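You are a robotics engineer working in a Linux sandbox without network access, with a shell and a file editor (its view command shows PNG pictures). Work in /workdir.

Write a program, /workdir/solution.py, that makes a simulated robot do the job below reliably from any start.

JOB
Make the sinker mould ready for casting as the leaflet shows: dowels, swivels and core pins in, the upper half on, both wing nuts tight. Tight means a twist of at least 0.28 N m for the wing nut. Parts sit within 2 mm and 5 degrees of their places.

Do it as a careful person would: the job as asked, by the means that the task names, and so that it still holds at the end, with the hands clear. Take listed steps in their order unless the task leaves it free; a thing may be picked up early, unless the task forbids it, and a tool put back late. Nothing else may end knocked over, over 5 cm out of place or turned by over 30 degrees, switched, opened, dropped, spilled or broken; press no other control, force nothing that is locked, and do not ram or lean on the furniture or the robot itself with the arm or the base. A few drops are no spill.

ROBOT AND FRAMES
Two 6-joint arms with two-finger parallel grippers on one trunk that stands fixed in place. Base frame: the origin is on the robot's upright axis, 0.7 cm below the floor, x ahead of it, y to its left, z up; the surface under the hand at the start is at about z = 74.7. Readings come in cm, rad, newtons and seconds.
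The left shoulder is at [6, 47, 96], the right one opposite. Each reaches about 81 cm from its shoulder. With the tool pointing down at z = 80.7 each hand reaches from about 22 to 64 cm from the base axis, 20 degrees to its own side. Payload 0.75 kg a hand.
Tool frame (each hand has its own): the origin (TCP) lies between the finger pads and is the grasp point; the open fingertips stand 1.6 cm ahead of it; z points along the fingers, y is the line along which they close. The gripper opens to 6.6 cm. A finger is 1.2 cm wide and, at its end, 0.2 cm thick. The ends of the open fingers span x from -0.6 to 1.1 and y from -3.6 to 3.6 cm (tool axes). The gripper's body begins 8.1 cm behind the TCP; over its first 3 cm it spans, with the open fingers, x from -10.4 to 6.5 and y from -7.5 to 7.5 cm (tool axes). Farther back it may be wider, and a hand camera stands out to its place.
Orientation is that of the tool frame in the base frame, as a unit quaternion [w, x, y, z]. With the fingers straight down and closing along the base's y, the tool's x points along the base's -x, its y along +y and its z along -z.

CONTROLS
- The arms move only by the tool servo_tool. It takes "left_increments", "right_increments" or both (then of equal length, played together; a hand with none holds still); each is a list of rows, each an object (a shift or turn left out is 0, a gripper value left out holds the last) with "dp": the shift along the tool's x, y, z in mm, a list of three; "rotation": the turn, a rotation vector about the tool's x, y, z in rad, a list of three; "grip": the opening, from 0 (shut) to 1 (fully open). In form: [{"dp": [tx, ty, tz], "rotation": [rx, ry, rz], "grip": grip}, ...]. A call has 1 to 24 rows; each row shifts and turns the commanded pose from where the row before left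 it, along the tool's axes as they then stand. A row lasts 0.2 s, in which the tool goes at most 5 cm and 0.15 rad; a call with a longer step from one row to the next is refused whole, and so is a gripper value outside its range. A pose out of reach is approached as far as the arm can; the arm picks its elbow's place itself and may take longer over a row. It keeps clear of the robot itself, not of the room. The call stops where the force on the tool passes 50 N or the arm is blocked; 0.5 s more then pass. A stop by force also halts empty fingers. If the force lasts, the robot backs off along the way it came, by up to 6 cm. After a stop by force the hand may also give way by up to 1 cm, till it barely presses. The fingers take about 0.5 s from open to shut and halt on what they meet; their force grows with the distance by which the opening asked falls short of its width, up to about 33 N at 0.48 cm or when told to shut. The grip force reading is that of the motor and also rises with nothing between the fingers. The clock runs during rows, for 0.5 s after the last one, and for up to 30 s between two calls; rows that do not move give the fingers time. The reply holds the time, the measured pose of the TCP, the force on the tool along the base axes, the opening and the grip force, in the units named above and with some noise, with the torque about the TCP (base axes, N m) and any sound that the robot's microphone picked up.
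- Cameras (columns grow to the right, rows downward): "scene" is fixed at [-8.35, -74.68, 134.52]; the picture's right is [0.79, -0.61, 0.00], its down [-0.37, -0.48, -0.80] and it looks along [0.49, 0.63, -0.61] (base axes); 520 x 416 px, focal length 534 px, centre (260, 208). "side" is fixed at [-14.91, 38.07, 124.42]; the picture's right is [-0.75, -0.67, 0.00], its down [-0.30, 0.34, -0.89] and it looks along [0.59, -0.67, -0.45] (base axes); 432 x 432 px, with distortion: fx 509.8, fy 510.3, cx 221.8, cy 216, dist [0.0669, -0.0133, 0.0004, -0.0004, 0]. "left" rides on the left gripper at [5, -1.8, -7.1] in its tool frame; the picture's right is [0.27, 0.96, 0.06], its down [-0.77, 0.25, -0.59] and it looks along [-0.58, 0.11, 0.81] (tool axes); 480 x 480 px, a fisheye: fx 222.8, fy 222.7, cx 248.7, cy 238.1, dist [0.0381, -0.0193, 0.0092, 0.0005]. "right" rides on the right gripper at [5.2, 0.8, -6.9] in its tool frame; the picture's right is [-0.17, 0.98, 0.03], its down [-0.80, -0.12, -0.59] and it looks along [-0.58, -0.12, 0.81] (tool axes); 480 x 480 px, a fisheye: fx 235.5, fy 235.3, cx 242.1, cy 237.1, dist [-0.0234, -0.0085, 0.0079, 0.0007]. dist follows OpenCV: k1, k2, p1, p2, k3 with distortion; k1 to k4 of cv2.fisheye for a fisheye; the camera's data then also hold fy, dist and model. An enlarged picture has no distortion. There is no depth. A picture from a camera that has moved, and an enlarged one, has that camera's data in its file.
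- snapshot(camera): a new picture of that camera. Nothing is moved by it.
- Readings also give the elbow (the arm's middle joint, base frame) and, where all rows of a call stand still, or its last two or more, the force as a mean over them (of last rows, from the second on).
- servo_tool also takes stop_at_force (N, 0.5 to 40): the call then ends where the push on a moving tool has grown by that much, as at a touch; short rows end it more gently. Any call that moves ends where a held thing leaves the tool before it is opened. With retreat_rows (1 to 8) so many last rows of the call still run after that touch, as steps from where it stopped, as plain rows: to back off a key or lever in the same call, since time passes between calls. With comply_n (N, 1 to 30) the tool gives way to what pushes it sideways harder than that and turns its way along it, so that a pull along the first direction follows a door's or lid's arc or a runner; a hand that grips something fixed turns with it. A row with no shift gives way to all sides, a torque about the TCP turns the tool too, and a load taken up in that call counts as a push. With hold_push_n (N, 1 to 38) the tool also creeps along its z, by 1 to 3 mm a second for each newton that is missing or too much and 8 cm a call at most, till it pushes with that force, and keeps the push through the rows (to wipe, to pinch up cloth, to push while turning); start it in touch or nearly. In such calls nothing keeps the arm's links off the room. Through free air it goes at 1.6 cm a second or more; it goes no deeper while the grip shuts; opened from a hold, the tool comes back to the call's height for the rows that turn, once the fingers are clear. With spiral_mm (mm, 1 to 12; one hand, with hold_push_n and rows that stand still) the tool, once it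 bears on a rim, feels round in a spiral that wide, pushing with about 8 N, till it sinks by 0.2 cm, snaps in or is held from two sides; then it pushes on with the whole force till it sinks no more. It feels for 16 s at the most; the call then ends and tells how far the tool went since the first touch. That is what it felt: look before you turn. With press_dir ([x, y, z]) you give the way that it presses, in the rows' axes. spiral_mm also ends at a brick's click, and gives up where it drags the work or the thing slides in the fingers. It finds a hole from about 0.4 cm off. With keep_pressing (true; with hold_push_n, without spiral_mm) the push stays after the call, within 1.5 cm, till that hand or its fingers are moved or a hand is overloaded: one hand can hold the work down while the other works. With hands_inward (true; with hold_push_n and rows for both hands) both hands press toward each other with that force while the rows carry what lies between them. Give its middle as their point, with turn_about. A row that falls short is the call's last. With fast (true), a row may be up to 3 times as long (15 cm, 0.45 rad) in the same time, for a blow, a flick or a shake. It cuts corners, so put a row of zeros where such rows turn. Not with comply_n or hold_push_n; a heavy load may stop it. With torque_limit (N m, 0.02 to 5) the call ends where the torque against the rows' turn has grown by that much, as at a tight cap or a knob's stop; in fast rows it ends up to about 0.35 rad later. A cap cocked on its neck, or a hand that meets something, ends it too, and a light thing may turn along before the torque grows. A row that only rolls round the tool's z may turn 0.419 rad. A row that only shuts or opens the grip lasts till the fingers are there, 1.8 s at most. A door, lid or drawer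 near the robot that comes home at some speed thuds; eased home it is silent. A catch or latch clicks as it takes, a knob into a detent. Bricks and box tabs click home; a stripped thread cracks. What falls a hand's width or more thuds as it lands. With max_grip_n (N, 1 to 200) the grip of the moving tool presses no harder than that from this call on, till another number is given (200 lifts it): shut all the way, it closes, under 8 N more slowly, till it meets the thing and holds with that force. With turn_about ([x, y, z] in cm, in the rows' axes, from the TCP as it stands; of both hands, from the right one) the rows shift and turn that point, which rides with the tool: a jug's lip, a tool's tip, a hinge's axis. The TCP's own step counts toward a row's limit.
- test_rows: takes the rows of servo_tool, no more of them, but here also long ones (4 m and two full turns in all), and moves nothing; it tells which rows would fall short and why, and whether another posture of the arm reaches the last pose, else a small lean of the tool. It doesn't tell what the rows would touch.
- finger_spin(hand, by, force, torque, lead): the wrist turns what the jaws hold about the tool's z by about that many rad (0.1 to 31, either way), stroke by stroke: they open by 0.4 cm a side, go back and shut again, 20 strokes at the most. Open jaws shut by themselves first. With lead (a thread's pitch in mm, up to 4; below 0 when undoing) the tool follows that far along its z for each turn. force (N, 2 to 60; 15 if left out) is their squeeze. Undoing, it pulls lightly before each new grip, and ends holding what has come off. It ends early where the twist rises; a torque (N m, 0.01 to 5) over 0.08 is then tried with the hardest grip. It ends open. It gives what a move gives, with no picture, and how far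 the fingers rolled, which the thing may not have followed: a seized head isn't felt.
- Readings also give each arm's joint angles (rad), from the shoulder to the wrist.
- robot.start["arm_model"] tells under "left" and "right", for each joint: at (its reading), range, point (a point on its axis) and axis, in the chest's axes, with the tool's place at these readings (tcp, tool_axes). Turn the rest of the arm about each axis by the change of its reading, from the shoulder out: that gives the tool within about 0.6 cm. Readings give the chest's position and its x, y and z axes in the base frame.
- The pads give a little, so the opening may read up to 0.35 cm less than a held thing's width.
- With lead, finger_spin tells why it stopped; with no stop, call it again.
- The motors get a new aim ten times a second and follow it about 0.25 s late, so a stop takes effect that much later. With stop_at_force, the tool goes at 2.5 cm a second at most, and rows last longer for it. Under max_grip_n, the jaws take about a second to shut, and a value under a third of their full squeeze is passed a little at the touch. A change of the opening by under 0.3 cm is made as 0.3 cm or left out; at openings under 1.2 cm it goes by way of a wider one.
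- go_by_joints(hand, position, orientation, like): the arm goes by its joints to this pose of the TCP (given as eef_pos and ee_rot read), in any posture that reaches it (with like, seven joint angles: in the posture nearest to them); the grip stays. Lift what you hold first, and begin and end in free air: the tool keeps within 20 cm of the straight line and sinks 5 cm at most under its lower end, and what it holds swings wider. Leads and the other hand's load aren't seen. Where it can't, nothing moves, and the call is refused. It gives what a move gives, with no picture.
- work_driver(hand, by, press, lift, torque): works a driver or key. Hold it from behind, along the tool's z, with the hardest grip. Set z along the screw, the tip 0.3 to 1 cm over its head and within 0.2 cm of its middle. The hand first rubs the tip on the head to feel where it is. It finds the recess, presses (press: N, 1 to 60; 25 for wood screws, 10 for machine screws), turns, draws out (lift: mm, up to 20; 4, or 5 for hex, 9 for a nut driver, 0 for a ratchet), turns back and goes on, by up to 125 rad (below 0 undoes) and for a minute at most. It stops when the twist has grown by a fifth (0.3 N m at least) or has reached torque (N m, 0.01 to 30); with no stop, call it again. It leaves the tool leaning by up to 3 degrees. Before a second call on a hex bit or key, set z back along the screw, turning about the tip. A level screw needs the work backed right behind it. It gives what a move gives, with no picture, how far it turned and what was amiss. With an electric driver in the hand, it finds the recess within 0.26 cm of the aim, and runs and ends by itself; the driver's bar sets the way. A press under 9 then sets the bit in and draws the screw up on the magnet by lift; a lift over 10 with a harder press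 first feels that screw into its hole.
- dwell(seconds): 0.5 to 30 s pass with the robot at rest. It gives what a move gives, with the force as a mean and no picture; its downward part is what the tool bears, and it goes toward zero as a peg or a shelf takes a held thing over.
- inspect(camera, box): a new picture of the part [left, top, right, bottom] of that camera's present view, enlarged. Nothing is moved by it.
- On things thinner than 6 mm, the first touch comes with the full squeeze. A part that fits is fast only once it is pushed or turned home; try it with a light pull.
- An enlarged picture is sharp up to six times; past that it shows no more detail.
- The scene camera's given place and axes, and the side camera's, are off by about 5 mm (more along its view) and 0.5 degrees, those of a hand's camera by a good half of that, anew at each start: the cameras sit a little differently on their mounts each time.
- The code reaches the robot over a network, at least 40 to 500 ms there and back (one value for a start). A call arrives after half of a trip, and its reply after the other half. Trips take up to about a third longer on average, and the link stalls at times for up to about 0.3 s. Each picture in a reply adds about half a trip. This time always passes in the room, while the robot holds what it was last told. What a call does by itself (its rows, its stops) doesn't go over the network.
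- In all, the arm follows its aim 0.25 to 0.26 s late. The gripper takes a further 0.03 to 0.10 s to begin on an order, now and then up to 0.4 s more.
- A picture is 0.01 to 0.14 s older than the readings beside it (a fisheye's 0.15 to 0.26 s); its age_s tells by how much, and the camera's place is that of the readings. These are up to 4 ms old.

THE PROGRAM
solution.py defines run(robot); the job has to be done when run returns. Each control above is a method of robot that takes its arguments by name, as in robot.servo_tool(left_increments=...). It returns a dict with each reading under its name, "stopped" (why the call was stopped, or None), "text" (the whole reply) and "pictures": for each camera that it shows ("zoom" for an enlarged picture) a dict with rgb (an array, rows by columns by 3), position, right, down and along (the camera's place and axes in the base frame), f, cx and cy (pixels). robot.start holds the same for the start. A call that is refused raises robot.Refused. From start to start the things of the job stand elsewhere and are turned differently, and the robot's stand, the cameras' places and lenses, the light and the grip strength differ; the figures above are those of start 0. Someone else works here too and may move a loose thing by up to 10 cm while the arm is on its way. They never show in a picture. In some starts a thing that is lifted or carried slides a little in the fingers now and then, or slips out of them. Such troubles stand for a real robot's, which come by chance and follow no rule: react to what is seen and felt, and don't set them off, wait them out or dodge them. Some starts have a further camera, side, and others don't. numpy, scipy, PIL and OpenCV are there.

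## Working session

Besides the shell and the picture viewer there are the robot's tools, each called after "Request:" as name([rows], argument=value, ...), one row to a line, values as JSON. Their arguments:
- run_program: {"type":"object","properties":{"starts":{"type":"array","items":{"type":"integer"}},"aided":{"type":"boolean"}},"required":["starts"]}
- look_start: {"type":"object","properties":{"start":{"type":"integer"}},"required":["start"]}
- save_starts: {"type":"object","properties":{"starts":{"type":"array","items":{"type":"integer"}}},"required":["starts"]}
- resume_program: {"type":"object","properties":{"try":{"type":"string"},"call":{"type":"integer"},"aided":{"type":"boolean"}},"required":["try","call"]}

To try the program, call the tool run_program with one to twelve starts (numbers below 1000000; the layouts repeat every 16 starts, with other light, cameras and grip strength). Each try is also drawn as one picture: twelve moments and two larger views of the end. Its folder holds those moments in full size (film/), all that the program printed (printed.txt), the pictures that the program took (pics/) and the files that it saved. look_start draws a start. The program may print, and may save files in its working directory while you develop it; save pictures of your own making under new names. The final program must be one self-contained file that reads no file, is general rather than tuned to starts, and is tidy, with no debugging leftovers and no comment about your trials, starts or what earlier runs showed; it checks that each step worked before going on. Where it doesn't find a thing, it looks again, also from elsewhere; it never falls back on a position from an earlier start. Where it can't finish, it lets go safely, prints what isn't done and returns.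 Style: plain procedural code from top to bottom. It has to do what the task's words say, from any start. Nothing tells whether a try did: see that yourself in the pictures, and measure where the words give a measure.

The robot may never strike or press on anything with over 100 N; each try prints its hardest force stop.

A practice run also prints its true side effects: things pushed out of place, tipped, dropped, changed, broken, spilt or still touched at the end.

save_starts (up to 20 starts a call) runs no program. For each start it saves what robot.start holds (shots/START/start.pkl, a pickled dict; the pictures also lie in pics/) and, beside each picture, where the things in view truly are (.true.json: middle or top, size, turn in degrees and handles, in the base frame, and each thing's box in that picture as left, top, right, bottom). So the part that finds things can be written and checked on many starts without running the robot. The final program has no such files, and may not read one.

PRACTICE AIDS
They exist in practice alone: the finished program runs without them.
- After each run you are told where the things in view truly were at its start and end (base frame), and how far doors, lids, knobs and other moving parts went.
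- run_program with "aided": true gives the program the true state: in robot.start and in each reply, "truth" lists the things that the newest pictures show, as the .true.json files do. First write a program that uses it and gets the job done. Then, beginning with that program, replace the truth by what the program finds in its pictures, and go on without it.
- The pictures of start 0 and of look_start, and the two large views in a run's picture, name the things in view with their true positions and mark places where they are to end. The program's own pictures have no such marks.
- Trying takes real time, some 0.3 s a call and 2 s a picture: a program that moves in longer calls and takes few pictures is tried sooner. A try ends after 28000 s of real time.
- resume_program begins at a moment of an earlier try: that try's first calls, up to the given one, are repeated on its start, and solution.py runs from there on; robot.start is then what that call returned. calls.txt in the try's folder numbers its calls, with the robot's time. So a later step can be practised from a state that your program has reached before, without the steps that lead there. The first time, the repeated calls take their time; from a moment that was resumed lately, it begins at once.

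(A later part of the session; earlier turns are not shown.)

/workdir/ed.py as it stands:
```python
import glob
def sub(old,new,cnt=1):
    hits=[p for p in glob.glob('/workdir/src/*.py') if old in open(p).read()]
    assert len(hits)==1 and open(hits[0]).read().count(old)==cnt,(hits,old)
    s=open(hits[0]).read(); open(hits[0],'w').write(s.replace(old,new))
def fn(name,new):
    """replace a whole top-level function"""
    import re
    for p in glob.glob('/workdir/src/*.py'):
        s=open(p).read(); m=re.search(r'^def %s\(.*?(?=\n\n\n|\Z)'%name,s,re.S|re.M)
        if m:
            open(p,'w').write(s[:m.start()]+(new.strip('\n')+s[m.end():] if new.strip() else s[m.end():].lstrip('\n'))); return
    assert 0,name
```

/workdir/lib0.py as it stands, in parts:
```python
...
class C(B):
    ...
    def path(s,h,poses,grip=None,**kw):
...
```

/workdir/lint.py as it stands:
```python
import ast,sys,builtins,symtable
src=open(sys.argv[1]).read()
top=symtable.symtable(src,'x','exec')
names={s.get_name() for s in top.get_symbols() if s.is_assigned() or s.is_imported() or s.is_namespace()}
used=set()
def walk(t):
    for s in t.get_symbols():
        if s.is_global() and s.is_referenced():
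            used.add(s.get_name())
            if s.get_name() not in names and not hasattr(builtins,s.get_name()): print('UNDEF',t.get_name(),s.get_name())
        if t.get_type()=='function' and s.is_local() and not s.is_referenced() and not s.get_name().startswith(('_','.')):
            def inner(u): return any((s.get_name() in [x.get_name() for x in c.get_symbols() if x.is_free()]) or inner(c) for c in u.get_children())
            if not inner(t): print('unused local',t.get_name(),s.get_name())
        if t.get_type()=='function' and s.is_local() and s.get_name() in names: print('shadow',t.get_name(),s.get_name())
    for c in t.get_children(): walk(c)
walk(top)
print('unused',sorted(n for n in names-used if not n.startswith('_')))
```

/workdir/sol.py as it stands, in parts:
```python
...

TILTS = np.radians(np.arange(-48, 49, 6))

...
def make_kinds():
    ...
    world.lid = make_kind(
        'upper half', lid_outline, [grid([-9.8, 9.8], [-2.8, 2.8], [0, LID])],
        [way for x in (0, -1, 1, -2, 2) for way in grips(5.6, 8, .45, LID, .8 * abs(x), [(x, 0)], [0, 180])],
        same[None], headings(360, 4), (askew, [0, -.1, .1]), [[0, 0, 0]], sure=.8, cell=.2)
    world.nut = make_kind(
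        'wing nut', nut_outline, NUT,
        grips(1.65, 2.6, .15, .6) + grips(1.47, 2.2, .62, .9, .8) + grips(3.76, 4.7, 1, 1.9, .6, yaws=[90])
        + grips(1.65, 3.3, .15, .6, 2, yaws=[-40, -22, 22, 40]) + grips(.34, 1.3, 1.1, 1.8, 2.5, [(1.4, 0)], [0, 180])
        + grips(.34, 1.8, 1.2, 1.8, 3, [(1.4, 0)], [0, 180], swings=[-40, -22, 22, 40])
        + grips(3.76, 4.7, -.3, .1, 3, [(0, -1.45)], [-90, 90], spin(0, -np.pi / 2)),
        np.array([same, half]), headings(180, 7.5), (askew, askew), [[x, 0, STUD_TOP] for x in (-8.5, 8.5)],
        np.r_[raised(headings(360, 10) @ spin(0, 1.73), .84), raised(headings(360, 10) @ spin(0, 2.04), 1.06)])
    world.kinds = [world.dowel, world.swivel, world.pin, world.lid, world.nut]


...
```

```bash
cd /workdir && cat > tmp/e.py <<'E'
import sys; sys.path.insert(0,'/workdir')
from ed import *
sub("TILTS = np.radians(np.arange(-48, 49, 6))","TILTS = np.radians(np.r_[-51:-41:3, -36:37:6, 42:52:3])")
sub("[(1.4, 0)], [0, 180], swings=[-40, -22, 22, 40])","[(1.4, 0)], [0, 180], swings=np.r_[-40:0:8, 8:41:8])")
E
python3 tmp/e.py; ./build.sh x0.py; cat build.sh x0.py devtail.py; cat src/c_see.py src/f_calib.py
```

```text
#!/bin/bash
cd /workdir; cat src/*.py devrun.py $1 devtail.py > solution.py; cat src/*.py > sol.py; python3 -c "import ast;ast.parse(open('solution.py').read())"

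_begin,_prepare=begin,prepare
def begin(robot):
    if robot.start['time_s']>5: restore(robot)
    else: _begin(robot)
def prepare():
    if world.robot.start['time_s']<=5: _prepare()

_run=run
def run(robot):
    import traceback; t=_time.time()
    try: _run(_dev.Rec(robot))
    except SystemError: _print("CUT")
    except Exception: print(traceback.format_exc()); _print('CRASH',traceback.format_exc()[-300:])
    print('real',round(_time.time()-t),'cpu',round(_time.process_time()))
# ---------------------------------------------------------------- pictures

def look(arm, points, margin=0., past_fingers=True):
    """An enlarged picture of the hand camera that holds these points."""
    local = apply(inv(tool_now(arm) @ arm.mount @ arm.mount_error), points)
    lens = arm.lens
    angle = np.minimum(np.arctan2(norm(local[:, :2], axis=1), local[:, 2]), 1.05)
    radius = lens['f'] * angle * np.polyval(np.r_[lens['dist'][3::-1], 1], angle ** 2)
    spots = unit(local[:, :2]) * radius[:, None] + [lens['cx'], lens['cy']]
    middle, half = (spots.max(0) + spots.min(0)) / 2, np.maximum(np.ptp(spots, axis=0) / 2 + margin, 30)
    box = np.clip([middle - half, middle + half], 0, lens['rgb'].shape[1::-1])
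    picture = world.robot.inspect(camera=arm.hand, box=box.round().astype(int).ravel().tolist())['pictures']['zoom']
    view = make_view(picture, correction(arm) @ camera_pose(picture) @ arm.mount_error, norm(local.mean(0)))
    for side in (-1, 1) if past_fingers else ():
        cover(view, apply(tool_now(arm), finger(gap_now(arm), side, [-.04, 4.5])))
        cover(view, apply(tool_now(arm), finger(gap_now(arm), side, [4.5, 6.5])))
    return view


def make_view(picture, pose, distance):
    """A picture ready for measuring, with no more than 55 pixels to the cm at this distance."""
    scale = min(1., 55 * distance / picture['f'])
    rgb = cv2.resize(picture['rgb'], None, fx=scale, fy=scale, interpolation=cv2.INTER_AREA)
    return SimpleNamespace(rgb=rgb, tones={0: 16 * np.sqrt(rgb.astype(np.float32) + 4)}, pose=pose, read=camera_pose(picture),
                           focal=picture['f'] * scale, centre=np.array([picture['cx'], picture['cy']]) * scale - .5,
                           free=np.pad(np.ones(np.subtract(rgb.shape[:2], 6), np.uint8), 3))


def pixels(view, points):
    local = apply(inv(view.pose), points)
    return local[..., :2] / np.maximum(local[..., 2:], .1) * view.focal + view.centre


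def cover(view, solid):
    """Leave out of a picture what this convex body hides."""
    hull = cv2.convexHull(np.clip(pixels(view, solid), -2e4, 2e4).round().astype(np.int32))
    cv2.fillConvexPoly(view.free, hull, 0)
    cv2.polylines(view.free, [hull], True, 0, 3 + int(view.focal / 100))


def in_view(view, spots):
    spots = np.clip(spots + .5, 0, np.subtract(view.free.shape[::-1], 1)).astype(int)
    return view.free[spots[..., 1], spots[..., 0]] > 0


def tones(view, blur):
    if blur not in view.tones:
        view.tones[blur] = cv2.GaussianBlur(view.tones[0], (0, 0), blur)
    return view.tones[blur]


def sample(image, spots):
    spots = spots.astype(np.float32)
    return cv2.remap(image, spots[..., 0], spots[..., 1], cv2.INTER_LINEAR, borderMode=cv2.BORDER_REPLICATE)


def trace(view, outline, pose):
    """A shape's visible edges: their points, pixels, normals in the picture and signs."""
    edge = outline(apply(inv(pose), view.pose[:3, 3]) / world.size)
    points = edge[:, :3] * world.size
    spots = pixels(view, apply(pose, points))
    along = unit(pixels(view, apply(pose, points + .01 * edge[:, 3:6])) - spots)
    return points, spots, along[:, ::-1] * [1, -1], edge[:, 6]


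def nearest_edges(view, spots, normals, signs, reach):
    """Distance along each normal to the likeliest edge in the picture, and that edge's contrast."""
    step = max(1, round(reach / 10))
    ticks = np.arange(-int(reach / step) - 2, int(reach / step) + 3) * step
    strip = sample(tones(view, .7 * step), spots[:, None] + normals[:, None] * ticks[:, None])
    change = (strip[:, 2:] - strip[:, :-2]) / 2
    contrast = np.sqrt((change ** 2).mean(2)) * (signs[:, None] * change.mean(2) >= 0)
    before, here, after = contrast[:, :-2], contrast[:, 1:-1], contrast[:, 2:]
    peak = (here >= before) & (here > after)
    places = ticks[2:-2] + peak * step * .5 * (before - after) / np.minimum(before - 2 * here + after, -1e-6)
    best = np.arange(len(spots)), np.argmax(peak * here / (here + 8) * np.exp(-(places / reach) ** 2), 1)
    return places[best], (here * peak)[best] * in_view(view, spots)


def fit(views, outline, guess, spread, reaches=(12, 8, 5, 3, 3), axes=np.eye(4)):
    """Lay a shape's edges onto those in the pictures.  `spread` says how far off the guess may be, along and about
    the axes.  Gives the pose, and the share of its edges that were found in the worst picture."""
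    root = np.kron(np.eye(2), axes[:3, :3].T @ guess[:3, :3]) / np.array(spread)[:, None]
    pose, prior = guess, root.T @ root
    for reach in reaches:
        found = []
        for view in views:
            points, spots, normals, signs = trace(view, outline, pose)
            distance, contrast = nearest_edges(view, spots, normals, signs, reach)
            found.append((view, points, normals, spots + normals * distance[:, None], contrast))
        for width in np.array([.6, .4, .25]) * reach:
            away = inv(guess) @ pose
            matrix, pull, shares = prior.copy(), -prior @ np.r_[away[:3, 3], rotvec(away)], []
            for view, points, normals, goals, contrast in found:
                seen = inv(view.pose) @ pose
                local = apply(seen, points)
                miss = ((goals - pixels(view, apply(pose, points))) * normals).sum(1)
                depth = np.maximum(local[:, 2:], .1)
                slope = np.c_[normals, -(normals * local[:, :2] / depth).sum(1)] * view.focal / depth @ seen[:3, :3]
                slope = np.c_[slope, np.cross(points, slope)]
                weight = contrast ** 2 / (contrast ** 2 + 16) / (1 + (miss / width) ** 2) ** 2 / (.6 * reach) ** 2
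                matrix += slope.T @ (slope * weight[:, None])
                pull += slope.T @ (weight * miss)
                hits = ((abs(miss) < .55 * reach) & (contrast > 2.5))[in_view(view, goals)]
                shares.append(hits.sum() / max(len(hits), 12))
            change = np.linalg.solve(matrix, pull)
            pose = pose @ frame(change[:3], change[3:])
    return pose, min(shares)


def top_view(view, centre, half, cell):
    """The picture as it falls on the level plane through `centre`: its tones, and where they are valid."""
    ticks = np.arange(-half, half + 1) * cell
    spots = pixels(view, grid(ticks, ticks, [0]).reshape(len(ticks), len(ticks), 3) + centre)
    grain = norm(pixels(view, centre + [cell, 0, 0]) - pixels(view, centre))
    return sample(tones(view, max(.7, round(.4 * grain))), spots), in_view(view, spots)


def edge_field(image, valid):
    """Edge directions as complex numbers of twice the angle, near 1 in size wherever an edge is clear."""
    slope = (cv2.Sobel(image, cv2.CV_32F, 0, 1) + 1j * cv2.Sobel(image, cv2.CV_32F, 1, 0)) / 8
    field = (slope ** 2).mean(2)
    field *= valid / (abs(field) + 16)
    return cv2.GaussianBlur(field.real, (0, 0), .8) + 1j * cv2.GaussianBlur(field.imag, (0, 0), .8)


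def cast(view, points, height):
    """Where the lines of sight through these points meet a level plane."""
    eye = view.pose[:3, 3]
    return eye + (points - eye) * (height - eye[2]) / (points[..., 2:] - eye[2])


def search(view, outline, poses, radius, cell):
    """Slide a shape over a level plane, from each of the poses (which share their place).  Best matches first."""
    centre, shapes = poses[0][:3, 3], []
    for pose in poses:
        edge = outline(apply(inv(pose), view.pose[:3, 3]) / world.size)[::2]
        flat = cast(view, apply(pose, edge[:, :3] * world.size), centre[2])
        along = unit(cast(view, apply(pose, edge[:, :3] * world.size + .01 * edge[:, 3:6]), centre[2]) - flat)
        shapes.append((np.round((flat - centre) / cell).astype(int).clip(-150, 150),
                       -((along[:, 0] - 1j * along[:, 1]) ** 2).astype(np.complex64)))
    span, extent = round(radius / cell), max(abs(cells).max() for cells, _ in shapes) + 2
    field = edge_field(*top_view(view, centre, span + extent, cell))
    windows = np.lib.stride_tricks.sliding_window_view(field, (2 * span + 1, 2 * span + 1))
    matches = []
    for pose, (cells, wanted) in zip(poses, shapes):
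        scores = np.tensordot(wanted, windows[cells[:, 0] + extent, cells[:, 1] + extent], 1).real / len(cells)
        shift = (np.array(np.unravel_index(scores.argmax(), scores.shape)) - span) * cell
        nearer = (view.pose[2, 3] - pose[2, 3]) / (view.pose[2, 3] - centre[2])
        matches.append((scores.max(), frame([*shift * nearer, 0]) @ pose))
    return sorted(matches, key=lambda match: -match[0])


def spot(view, outline, poses, radius, cell, spread, tries=3):
    """Search for a shape and fit the best matches.  Gives the best pose and the share of its edges that were found."""
    best = poses[0], 0.
    for score, pose in search(view, outline, poses, radius, cell)[:tries]:
        if score > .2:
            pose, share = fit([view], outline, fit([view], outline, pose, spread, (10, 8, 6))[0], spread, (5, 3, 2, 2))
            share *= min(1, in_view(view, trace(view, outline, pose)[1]).mean() / .6)
            best = max(best, (pose, share), key=lambda found: found[1])
    return best


# ---------------------------------------------------------------- finding the mould and calibrating the arms on it

MOULD_CORNERS = np.r_[grid([-11.6, 11.6], [-5.8, 3.2], [PLATE]), grid([-9.8, 9.8], [-2.8, 2.8], [0])]
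PARKED = np.array([0, -.3, 2.1, 0, 1.2, 0])
SIGHT = unit(np.array([-.12, 0, 1]))                    # a line of sight that the fingers leave free, in tool axes


def viewpoints(arm, target, ranges):
    """Joint readings from which the hand camera sees the target, with the slant and the azimuth of each view."""
    slant, azimuth, twist, distance = grid(np.radians(np.arange(0, 61, 10)), np.radians(np.arange(0, 360, 20)),
                                           np.radians(np.arange(0, 360, 30)), ranges).T
    poses = (frame(target) @ spin(2, azimuth) @ spin(1, slant) @ frame(distance[:, None] * UP) @ spin(2, twist - azimuth)
             @ spin(1, np.pi - np.arcsin(SIGHT[0])) @ frame(-arm.mount[:3, 3]))
    joints = solve(arm, poses)
    good = (leeway(joints) > .05) & ((poses[:, 1, 3] < 3) | bool(world.leaflet))
    good[good] = headroom(arm, joints[good]) > 2.5
    return joints[good], slant[good], azimuth[good]


def go_look(arm, target, distance, slanted=0., lengthwise=False):
    """Bring the hand camera to about this distance from the target, by as small a move as may be; if asked, so that
    it looks along the mould."""
    joints, slant, azimuth = viewpoints(arm, target, [distance])
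    if not len(joints):
        return False
    make_way(arm)
    arm.opening = JAW
    costs = abs(slant - slanted) * (1 + lengthwise) + lengthwise * abs(np.sin(azimuth))
    travel(arm, joints[np.argmin(costs + .15 * norm(joints - joints_now(arm), axis=1))], 4)
    return True


def park(arm):
    if abs(joints_now(arm) - PARKED).max() > .1:
        travel(arm, PARKED)


def make_way(arm):
    """Take the other arm aside."""
    for other in world.arms:
        if other is not arm:
            park(other)


def arms_for(point):
    """Both arms, the nearer one first."""
    return sorted(world.arms, key=lambda arm: norm(outward(arm, point)))


def spot_mould(view, turns, radius):
    """Pose of the lower half in a picture, searched round the origin; None if it does not show."""
    poses = [frame(-view.pose[:3, 3] * farther) @ spin(2, turn)
             for farther in (0, -.05, .05, -.1, .1) for turn in np.radians(turns)]
    pose, share = spot(view, mould_outline, poses, radius, .25, [3, 3, 3, .2, .2, .2], 5)
    return pose if share > .72 else None


def find_mould():
    """Look over the bench until the lower half shows, and make it the working frame."""
    between = np.mean([tool_now(arm)[1, 3] for arm in world.arms])
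    for ahead, aside in ((48, 0), (48, -18), (48, 18), (36, 0), (58, 0), (48, -36), (48, 36)):
        target = frame([ahead, between + aside, 77], [0, 0, -np.pi / 2])
        for arm in world.arms:
            arm.base = inv(target)
        arm = arms_for(np.zeros(3))[0]
        if go_look(arm, np.zeros(3), 36):
            view = look(arm, grid([-24, 24], [-15, 15], [0]))
            pose = spot_mould(view, np.arange(-40, 41, 4), 16)
            if pose is not None:
                world.base = inv(target @ frame(pose[:3, 3], UP * yaw_of(pose)))
                for arm in world.arms:
                    arm.base = world.base
                return
    raise Trouble('the lower half is nowhere to be seen')


def set_errors(values):
    """Take on these errors of the parts' size and of each arm, given in units of how large they tend to be."""
    world.errors, world.size = values, 1 + .06 * values[0]
    for arm, own in zip(world.arms, values[1:].reshape(2, 18)):
        arm.zero = own[:6] * [.02, .012, .012, .05, .03, .05]
        arm.mount_error = frame(own[6:9] * .3, own[9:12] * .006)
        arm.base = frame(own[12:15] * 3, own[15:] * [.006, .006, .1]) @ world.base


def fit_errors():
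    """Find the errors that best explain all sightings of the lower half."""
    def misfit(values):
        set_errors(values)
        parts = [values]
        for arm in world.arms:
            if arm.sightings:
                joints, mounts, seen = (np.array(column) for column in zip(*arm.sightings))
                seen[:, :3, 3] *= world.size
                poses = tool_at(arm, joints) @ mounts @ arm.mount_error @ seen
                miss = np.c_[poses[:, :3, 3] / .04, rotvec(poses) / .003]
                parts.append((miss / (1 + (miss ** 2).sum(1, keepdims=True) / 25) ** .25).ravel())
        return np.concatenate(parts)
    set_errors(least_squares(misfit, world.errors, method='lm', max_nfev=500, ftol=1e-4).x)


def add_sighting(arm, view, pose):
    seen = inv(view.pose) @ pose
    seen[:3, 3] /= world.size
    arm.sightings.append((joints_now(arm), inv(forward(arm, joints_now(arm))) @ view.read, seen))
    fit_errors()


def calibrate(arm):
    """Look at the lower half from postures that differ as much as they can."""
    make_way(arm)
    visited = [joints_now(arm)]
    while len(arm.sightings) < 11:
        if len(visited) > 22:
            raise Trouble(f'the {arm.hand} hand camera does not make out the lower half')
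        known = len(arm.sightings) > 2
        joints, slant, _ = viewpoints(arm, np.array([0, -1, 0]), [17, 23, 30, 38] if known else [30, 38])
        novelty = norm((joints[:, None] - visited) * [3, 2, 1.5, 1.5, 1.5, .6], axis=2).min(1)
        visited.append(joints[np.argmax(np.minimum(novelty, 9 if known else .8) - slant ** 2
                                        - .1 * norm(joints - visited[-1], axis=1))])
        travel(arm, visited[-1], 6)
        view = look(arm, MOULD_CORNERS * world.size, 6 if known else 25)
        pose = spot_mould(view, [0] if known else np.arange(-9, 10, 3), 3 if known else 8)
        if pose is not None:
            print('sight', arm.hand, offset(np.eye(4), pose).round(3), round(world.size, 4))  #DEV
            add_sighting(arm, view, pose)


def find_leaflet():
    """Note where the leaflet leans behind the mould, to keep the hands off it and its pictures out of the search."""
    view = look(close_in(np.array([0., 10, 0]), 38, .45), grid([-34, 34], [2, 24], [BENCH]))
    pose, share = max((spot(view, leaflet_outline, frame([x, 13, BENCH * world.size]) @ spin(2, np.radians(np.arange(-24, 25, 1.5))),
                            8, .3, [3, 3, .01, .01, .001, .2]) for x in (-8, 8)), key=lambda found: found[1])
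    print('leaflet', pose[:2, 3], yaw_of(pose), share)  #DEV
    if share > .6:
        world.leaflet = [pose]


def begin(robot):
    world.__dict__.clear()
    world.__dict__.update(robot=robot, reply=robot.start, size=1., errors=np.zeros(37), leaflet=[], parts=[], failed=[],
                          arms=[make_arm(robot.start, hand) for hand in ('left', 'right')])
```

```bash
cd /workdir && cat > final.sh <<'E'
#!/bin/bash
cd /workdir; cat src/*.py | grep -v '#DEV' > solution.py; python3 -c "import ast;ast.parse(open('solution.py').read())"; python3 lint.py solution.py; awk 'length>125{print FILENAME": "FNR": "length}' solution.py; wc solution.py
E
chmod +x final.sh; ./final.sh; awk 'length>125' solution.py; awk 'length>120' solution.py | wc -l; python3 -m pyflakes solution.py 2>&1 | head; cat src/d_shapes.py
```

```text
shadow read_pose hand
shadow make_arm hand
shadow make_arm outward
unused local jacobian here
unused local follow marks
shadow follow headings
unused local glide goal
unused local glide here
shadow look box
shadow mould_outline x
shadow mould_outline y
unused local leaflet_outline eye
shadow dowel_close_outline z
shadow nut_outline z
unused local lid_outline eye
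shadow lid_outline x
shadow lid_outline y
shadow closed_outline x
unused local spot_mould turns
shadow genexpr x
shadow begin hand
shadow grips lift
shadow grips x
shadow grips y
unused local make_kind sized
shadow make_kinds x
shadow floor x
shadow floor y
unused local turned_in_place pose
unused local obstacles but
shadow stud_room x
shadow stud_room y
shadow stud_room z
shadow reaching grips
unused local loose kind
unused local pair_up lifting
shadow outline x
shadow outline y
shadow outline z
unused local dowel_top arm
unused local dowel_top first
unused local fill trouble
unused ['run']
solution.py: 345: 126
solution.py: 594: 133
solution.py: 636: 131
solution.py: 844: 133
solution.py: 892: 126
solution.py: 915: 133
solution.py: 1066: 129
solution.py: 1218: 127
solution.py: 1255: 131
solution.py: 1362: 126
solution.py: 1496: 127
solution.py: 1721: 131
 1781 11536 86503 solution.py
    return SimpleNamespace(rgb=rgb, tones={0: 16 * np.sqrt(rgb.astype(np.float32) + 4)}, pose=pose, read=camera_pose(picture),
    end = [arc([0, 0, z * np.sign(eye[2])], radius, radius, int(24 * abs(unit(eye)[2]))) for z, radius in ((1.5, .28), (1.38, .395))]
    studs = [edge for x in (-8.5, 8.5) for edge in (flanks(eye, [x, 0, LID], [x, 0, 3], .4, 6), arc([x, 0, STUD_TOP], .3, .3, 16))]
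    pose, share = max((spot(view, leaflet_outline, frame([x, 13, BENCH * world.size]) @ spin(2, np.radians(np.arange(-24, 25, 1.5))),
                           sure=sure, cell=cell, colour=colour, detail=detail or outline, leans=frame(turn=grid(*leans, [0])),
        + grips(.3, .8, -.35, .1, 3, [(0, 2.8)], [-90, 90]) + grips(1.4, 3.4, -.5, .1, 3, yaws=[-90, 90], swings=[-36, -18, 18, 36]),
            if missing(kind) and share > (.48 if thorough else .55) and all(norm(offset(pose, other)) > .6 for other in checked):
    costs, tools = map(np.array, zip(*(stations(arm, part, poses, kind.holds, kind.widths + .5, twist) for arm in world.arms)))
    parts, seats = [part for part in loose(kind) if floor(part.pose[:3, 3]) > BENCH * world.size] or loose(kind), empty_seats(kind)
            best = max(best, (share * counts[-1] / counts[0] - doubts[index], inv(tool) @ pose), key=lambda option: option[0])
    views, half = [side_view(arm, grid([-1, 1], [-1, 1], [0, 3]) + hole, slanted) for slanted in slants], 1.5 * world.size * UP
    world.parts = [part for part in real if part.kind is not kind] + [SimpleNamespace(kind=kind, pose=seat) for seat in kind.seats]
31
python3.13: No module named pyflakes
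# ---------------------------------------------------------------- shapes
# An outline gives the edges that show from the point `eye`, one row each: point, direction and a sign, which is 1
# where the left side is the lighter one, -1 where it is the darker one and 0 where that is open.

def line(start, end, count, sign=0):
    start, end = np.array(start, float), np.array(end, float)
    parts = (np.arange(count)[:, None] + .5) / count
    return np.c_[start + (end - start) * parts, np.tile(unit(end - start), (count, 1)), np.full(count, sign)]


def arc(centre, wide, deep, count, sign=0, start=0., end=2 * np.pi):
    angle = start + (end - start) * (np.arange(count) + .5) / count
    cos, sin, none = np.cos(angle), np.sin(angle), np.zeros(count)
    return np.c_[np.c_[wide * cos, deep * sin, none] + centre, -wide * sin, deep * cos, none, none + sign]


def flanks(eye, start, end, radius, count, sign=0):
    """The two sides of a round rod; the sign is that of its inside."""
    start, end = np.array(start, float), np.array(end, float)
    axis = unit(end - start)
    toward = eye - start - axis * ((eye - start) @ axis)
    near = min(1., radius / (norm(toward) + 1e-9))
    front, side = unit(toward) * radius * near, np.cross(axis, unit(toward)) * radius * np.sqrt(1 - near ** 2)
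    return np.r_[line(start + front + side, end + front + side, count, sign),
                 line(end + front - side, start + front - side, count, sign)]


def behind(eye, edge, low, high):
    """Which edge points a box hides."""
    way = eye - edge[:, :3] + 1e-9
    first, second = (np.array(low) + .02 - edge[:, :3]) / way, (np.array(high) - .02 - edge[:, :3]) / way
    return np.maximum(np.minimum(first, second).max(1), 0) < np.minimum(np.maximum(first, second).min(1), 1)


def mould_outline(eye):
    edge = [line([9.7, 2.81, 0], [-9.7, 2.81, 0], 40), line([-11.4, -5.8, PLATE], [11.4, -5.8, PLATE], 24)]
    for x in (-5.8, 0, 5.8):
        edge += [arc([x, .1, 0], 1.195, 1.195, 26, -1, -1.07, 4.21), line([x + .487, -2.7, 0], [x + .487, -1.1, 0], 6, -1),
                 line([x - .487, -1.1, 0], [x - .487, -2.7, 0], 6, -1)]
    for end in (-1, 1):
        edge += [line([9.8 * end, -2.7, 0], [9.8 * end, 2.7, 0], 14), arc([7.3 * end, 1.9, 0], .405, .405, 16, -1),
                 line([11.59 * end, -5.6, PLATE], [11.59 * end, 3.1, PLATE], 10),
                 flanks(eye, [8.5 * end, 0, .3], [8.5 * end, 0, 3], .4, 6), arc([8.5 * end, 0, STUD_TOP], .3, .3, 8)]
        edge += [line([a * end, -2.81, 0], [b * end, -2.81, 0], 6) for a, b in ((.6, 2.55), (3.25, 5.2), (6.4, 9.7))]
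        edge += [arc([10.7 * end, y, -2.15], .335, .335, 10, 1) for y in (-4.8, 2.2)]
        for side in (-1, 1):
            x = 2.9 * end
            edge += [arc([x, .2, 0], 1, 1.59, 14, -1, 1.57 * side + .3, 1.57 * side + 2.84),
                     line([x + .232 * side, -2.1 - .6 * side, 0], [x + .232 * side, -2.1 + .6 * side, 0], 5, -1),
                     line([x + .232 * side, 2.2 - .3 * side, 0], [x + .232 * side, 2.2 + .3 * side, 0], 3, -1),
                     line([x + .485 * side, -5.3, -.74], [x + .485 * side, -3.9, -.74], 4),
                     line([x - .4, -4.61 + .79 * side, -.74], [x + .4, -4.61 + .79 * side, -.74], 2)]
    edge = np.vstack(edge)
    return edge[~behind(eye, edge, [-9.95, -2.95, PLATE], [9.95, 2.95, 0])]


LEAFLET = apply(spin(0, 1.1), grid([-21, 21], [0, 29.7], [0]))


def leaflet_outline(eye):
    foot, top, other_foot, other_top = LEAFLET / world.size
    return np.r_[line(foot, other_foot, 80), line(foot, .7 * foot + .3 * top, 16),
                 line(other_foot, .7 * other_foot + .3 * other_top, 16)]


def turned(axis, *profile):
    """Corner points of a round body, from pairs of a place along the axis and the radius there."""
    rings = [arc([0, 0, place], radius, radius, 40)[:, :3] for place, radius in profile]
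    return np.roll(np.vstack(rings), axis - 2, axis=1)


def silhouette(eye, solids, spacing, sign=0):
    """The outer edge of several convex bodies."""
    across = unit(np.cross(eye, [.01, .02, 1]))
    plane = np.array([across, np.cross(unit(eye), across)]).T
    loops, edges = [], []
    for solid in solids:
        flat = solid @ plane / (1 - solid @ eye / (eye @ eye))[:, None]
        order = cv2.convexHull(flat.astype(np.float32), returnPoints=False).ravel()
        loops.append(np.c_[solid, flat][np.r_[order, order[0]]])
    for loop in loops:
        sides = np.diff(loop, axis=0)
        lengths = np.r_[0, np.cumsum(norm(sides[:, 3:], axis=1))]
        marks = np.interp(np.arange(spacing / 2, lengths[-1], spacing), lengths, np.arange(len(loop)) * .9999)
        points = loop[marks.astype(int)] + sides[marks.astype(int)] * (marks % 1)[:, None]
        shown = np.ones(len(marks), bool)
        for other in loops:
            if other is not loop:
                normals = unit(np.diff(other[:, [4, 3]], axis=0) * [1, -1])
                shown &= (points[:, 3:] @ normals.T - (other[1:, 3:] * normals).sum(1)).max(1) > .03
        edges.append(np.c_[points[:, :3], unit(sides[marks.astype(int), :3]), np.full(len(marks), sign)][shown])
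    return np.vstack(edges)


DOWEL = [turned(2, (-1.5, .28), (-1.38, .395), (1.38, .395), (1.5, .28))]
BARREL = [turned(1, (-.8, .25), (-.52, .41), (0, .435), (.52, .41), (.8, .25))]
PIN = [turned(1, (-1.5, .55), (-1.33, .7), (1.33, .7), (1.5, .55)), turned(1, (1.5, .15), (6.8, .15))]
WING = np.array([[x, y, z] for x, z in ((.7, .35), (1.39, .72), (1.88, 1.42), (1.81, 1.9), (1.41, 2), (1, 1.6), (.62, .95))
                 for y in (-.17, .17)])
NUT = [turned(2, (0, .85), (1, .675)), WING, WING * [-1, 1, 1]]


def dowel_outline(eye):
    return silhouette(eye, DOWEL, .1)


def dowel_close_outline(eye):
    """With the chamfer on the near end, which shows from close by."""
    end = [arc([0, 0, z * np.sign(eye[2])], radius, radius, int(24 * abs(unit(eye)[2]))) for z, radius in ((1.5, .28), (1.38, .395))]
    return np.vstack([dowel_outline(eye)] + end)


def dowel_top_outline(eye):
    edge = dowel_close_outline(eye)
    return edge[edge[:, 2] > .5]


def swivel_outline(eye):
    rings = np.vstack([arc([0, 1.56 * end, 0], .528, .528, 22, 0, .5 - 1.57 * end, 5.78 - 1.57 * end) for end in (-1, 1)])
    wire = np.pad(.107 * unit(np.cross(rings[:, 3:6], eye - rings[:, :3])), ((0, 0), (0, 4)))
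    return np.r_[rings + wire, rings - wire, silhouette(eye, BARREL, .15)]


def pin_outline(eye):
    return silhouette(eye, PIN, .17)


def pin_ends_outline(eye):
    """Handle and tip alone: near the mould the shiny rod is easily confused with the grooves."""
    rod = silhouette(eye, [turned(1, (6.5, .15), (6.8, .15))], .04)
    return np.r_[silhouette(eye, PIN[:1], .14), rod[rod[:, 1] > 6.79]]


def nut_outline(eye):
    ends = [arc([0, 0, z], radius, radius, 24) for z, radius in ((1, .4), (1, .675), (0, .4), (0, .85))
            if unit(eye)[2] * (z - .5) > .1]
    return np.vstack([silhouette(eye, NUT, .15)] + ends)


def lid_outline(eye):
    edge = [arc([x, .2, LID], .75, .75, 14) for x in (-5.8, -2.9, 0, 2.9, 5.8)]
    for end in (-1, 1):
        edge += [arc([8.5 * end, 0, LID], .44, .44, 16, -1), arc([7.3 * end, 1.9, LID], .41, .41, 16, -1)]
        for x, y, middle, long, short in ((9.8, 2.8, 0, 40, 14), (6.5, .58, -1.95, 20, 4)):
            edge += [line([-x, middle + y * end, LID], [x, middle + y * end, LID], long),
                     line([x * end, middle - y, LID], [x * end, middle + y, LID], short)]
    return np.vstack(edge)


def closed_outline(eye):
    studs = [edge for x in (-8.5, 8.5) for edge in (flanks(eye, [x, 0, LID], [x, 0, 3], .4, 6), arc([x, 0, STUD_TOP], .3, .3, 16))]
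    return np.vstack([lid_outline(eye)] + studs)
```

```bash
cd /workdir && awk 'length>120{print FNR": "$0}' solution.py; grep -n "headings\b" solution.py | head -5; grep -n "\bhand\b" solution.py | grep -v '"""\|arm.hand\|#' | head -30
```

```text
143:                      arm.sign * np.arctan2(rest[..., 1, 2], rest[..., 0, 2]), np.arccos(np.clip(rest[..., 2, 2], -1, 1)),
248:     return follow(arm, np.clip(way[1:] + joints_now(arm) - way[0], JOINT_LOW - .07, JOINT_HIGH + .05), pace, rest, **options)
345:     return SimpleNamespace(rgb=rgb, tones={0: 16 * np.sqrt(rgb.astype(np.float32) + 4)}, pose=pose, read=camera_pose(picture),
523:         edge += [arc([x, .1, 0], 1.195, 1.195, 26, -1, -1.07, 4.21), line([x + .487, -2.7, 0], [x + .487, -1.1, 0], 6, -1),
583: WING = np.array([[x, y, z] for x, z in ((.7, .35), (1.39, .72), (1.88, 1.42), (1.81, 1.9), (1.41, 2), (1, 1.6), (.62, .95))
594:     end = [arc([0, 0, z * np.sign(eye[2])], radius, radius, int(24 * abs(unit(eye)[2]))) for z, radius in ((1.5, .28), (1.38, .395))]
604:     rings = np.vstack([arc([0, 1.56 * end, 0], .528, .528, 22, 0, .5 - 1.57 * end, 5.78 - 1.57 * end) for end in (-1, 1)])
636:     studs = [edge for x in (-8.5, 8.5) for edge in (flanks(eye, [x, 0, LID], [x, 0, 3], .4, 6), arc([x, 0, STUD_TOP], .3, .3, 16))]
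670: BODY = np.r_[grid([-10.4, -4.5, 2.5], np.linspace(-7.5, 7.5, 9), [-7.7]), grid([4.5, 6.5], np.linspace(-3, 3, 5), [-7.8]),
725:     poses = (frame(target) @ spin(2, azimuth) @ spin(1, slant) @ frame(distance[:, None] * UP) @ spin(2, twist - azimuth)
844:     pose, share = max((spot(view, leaflet_outline, frame([x, 13, BENCH * world.size]) @ spin(2, np.radians(np.arange(-24, 25, 1.5))),
891:                            holds=after, widths=widths, openings=openings, costs=costs, turns=turns, drop=drop * world.size,
892:                            sure=sure, cell=cell, colour=colour, detail=detail or outline, leans=frame(turn=grid(*leans, [0])),
902:         np.r_[steps, spin(0, np.pi) @ steps], [frame(UP * 1.5)], ([0], askew + [-.6, .6]), [[-7.3, 1.9, 0], [7.3, 1.9, 0]],
915:         + grips(.3, .8, -.35, .1, 3, [(0, 2.8)], [-90, 90]) + grips(1.4, 3.4, -.5, .1, 3, yaws=[-90, 90], swings=[-36, -18, 18, 36]),
980:     pose, share = spot(view, outline, turned_in_place(pose, [0] if upright else np.arange(-swing, swing + 1, 4)), radius,
996:     pose, share = fit([view], closed_outline if floor(UP) else mould_outline, np.eye(4), [.15, .15, .08, .004, .004, .004],
1019:     """Note the pose of a part that may lie anyhow, by a look from above and one from the side.  Tells whether it shows."""
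1027:         raisings = [frame(cast(above, pose[:3, 3], height), rotvec(pose)) for height in pose[2, 3] + np.arange(-1, 2, .125)]
1066:             if missing(kind) and share > (.48 if thorough else .55) and all(norm(offset(pose, other)) > .6 for other in checked):
1141:                        + 2 * np.maximum(.6 - distances(fingers + .7 * UP, near).min(1), 0) ** 2 + np.maximum(1 - body, 0)
1149:     tools, later = (((np.array(poses)[:, None] @ spin(2, angle) @ part.kind.turns)[:, :, None] @ holds).reshape(-1, 4, 4)
1215:     """Efforts and tool poses, by arm and grip, for having a part at its seat.  A poor grip is not exact enough for that."""
1218:     costs, tools = map(np.array, zip(*(stations(arm, part, poses, kind.holds, kind.widths + .5, twist) for arm in world.arms)))
1240:     return SimpleNamespace(arm=world.arms[side], hold=kind.holds[grip], width=kind.widths[grip], opening=kind.openings[grip],
1255:     parts, seats = [part for part in loose(kind) if floor(part.pose[:3, 3]) > BENCH * world.size] or loose(kind), empty_seats(kind)
1362:             best = max(best, (share * counts[-1] / counts[0] - doubts[index], inv(tool) @ pose), key=lambda option: option[0])
1496:     views, half = [side_view(arm, grid([-1, 1], [-1, 1], [0, 3]) + hole, slanted) for slanted in slants], 1.5 * world.size * UP
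1582:     part.pose, share = fit([look(arm, corners(world.lid, seat, 1))], lid_outline, part.pose, [.1, .1, .3, .05, .05, .02])
1718:     others = [part for part in world.parts if part.seat is None and part.kind is not kind and norm(part.pose[:2, 3]) < 25]
1721:     world.parts = [part for part in real if part.kind is not kind] + [SimpleNamespace(kind=kind, pose=seat) for seat in kind.seats]
236:    headings = np.clip(np.diff(joints, axis=0, prepend=way[:1]) / 1e-3, -1, 1)
237:    aims, arm.heading = joints + arm.lead + headings * slack(arm), headings[-1]
878:def headings(span, step):
898:    same, half, steps, askew = np.eye(4), spin(2, np.pi), headings(360, 15), [0, -.3, .3]
903:        raised(headings(180, 10) @ spin(1, np.pi / 2), .39), drop=.5, sure=.66, colour=[-1, 0, 0],
97:def read_pose(reply, hand):
98:    pose = frame(reply[hand + '_eef_pos'])
99:    pose[:3, :3] = Rotation.from_quat(np.roll(reply[hand + '_ee_rot'], -1)).as_matrix()
109:def make_arm(start, hand):
110:    model, lens = start['arm_model'][hand], start['pictures'][hand]
114:        hand=hand, sign=np.sign(model['axis'][0][2]), shoulder=shoulder + start['chest position'],
117:        lens=lens, mount=inv(read_pose(start, hand)) @ camera_pose(lens),
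120:    arm.aim = joints_for(arm, read_pose(start, hand))
674:def hand(opening, depths=(0, 3, 6), across=2):
691:    points = swept(tool_at(arm, joints), hand(JAW))
853:                          arms=[make_arm(robot.start, hand) for hand in ('left', 'right')])
885:    angles about its x and y by which it may lie askew.  The hand has to fit with the part `drop` above its seat.  A
1238:        raise Trouble(f'no hand can bring the {kind.name} to its place')
1388:    points = swept(poses, np.r_[hand(gap_now(arm), (0, 1.5, 3, 6)), apply(arm.focus, bulk(arm.held.kind))[::1 + heavy]])
1525:        fingers = hand(gap_now(arm) + wider, (0, .5, 1, 2, 3), 3)
```

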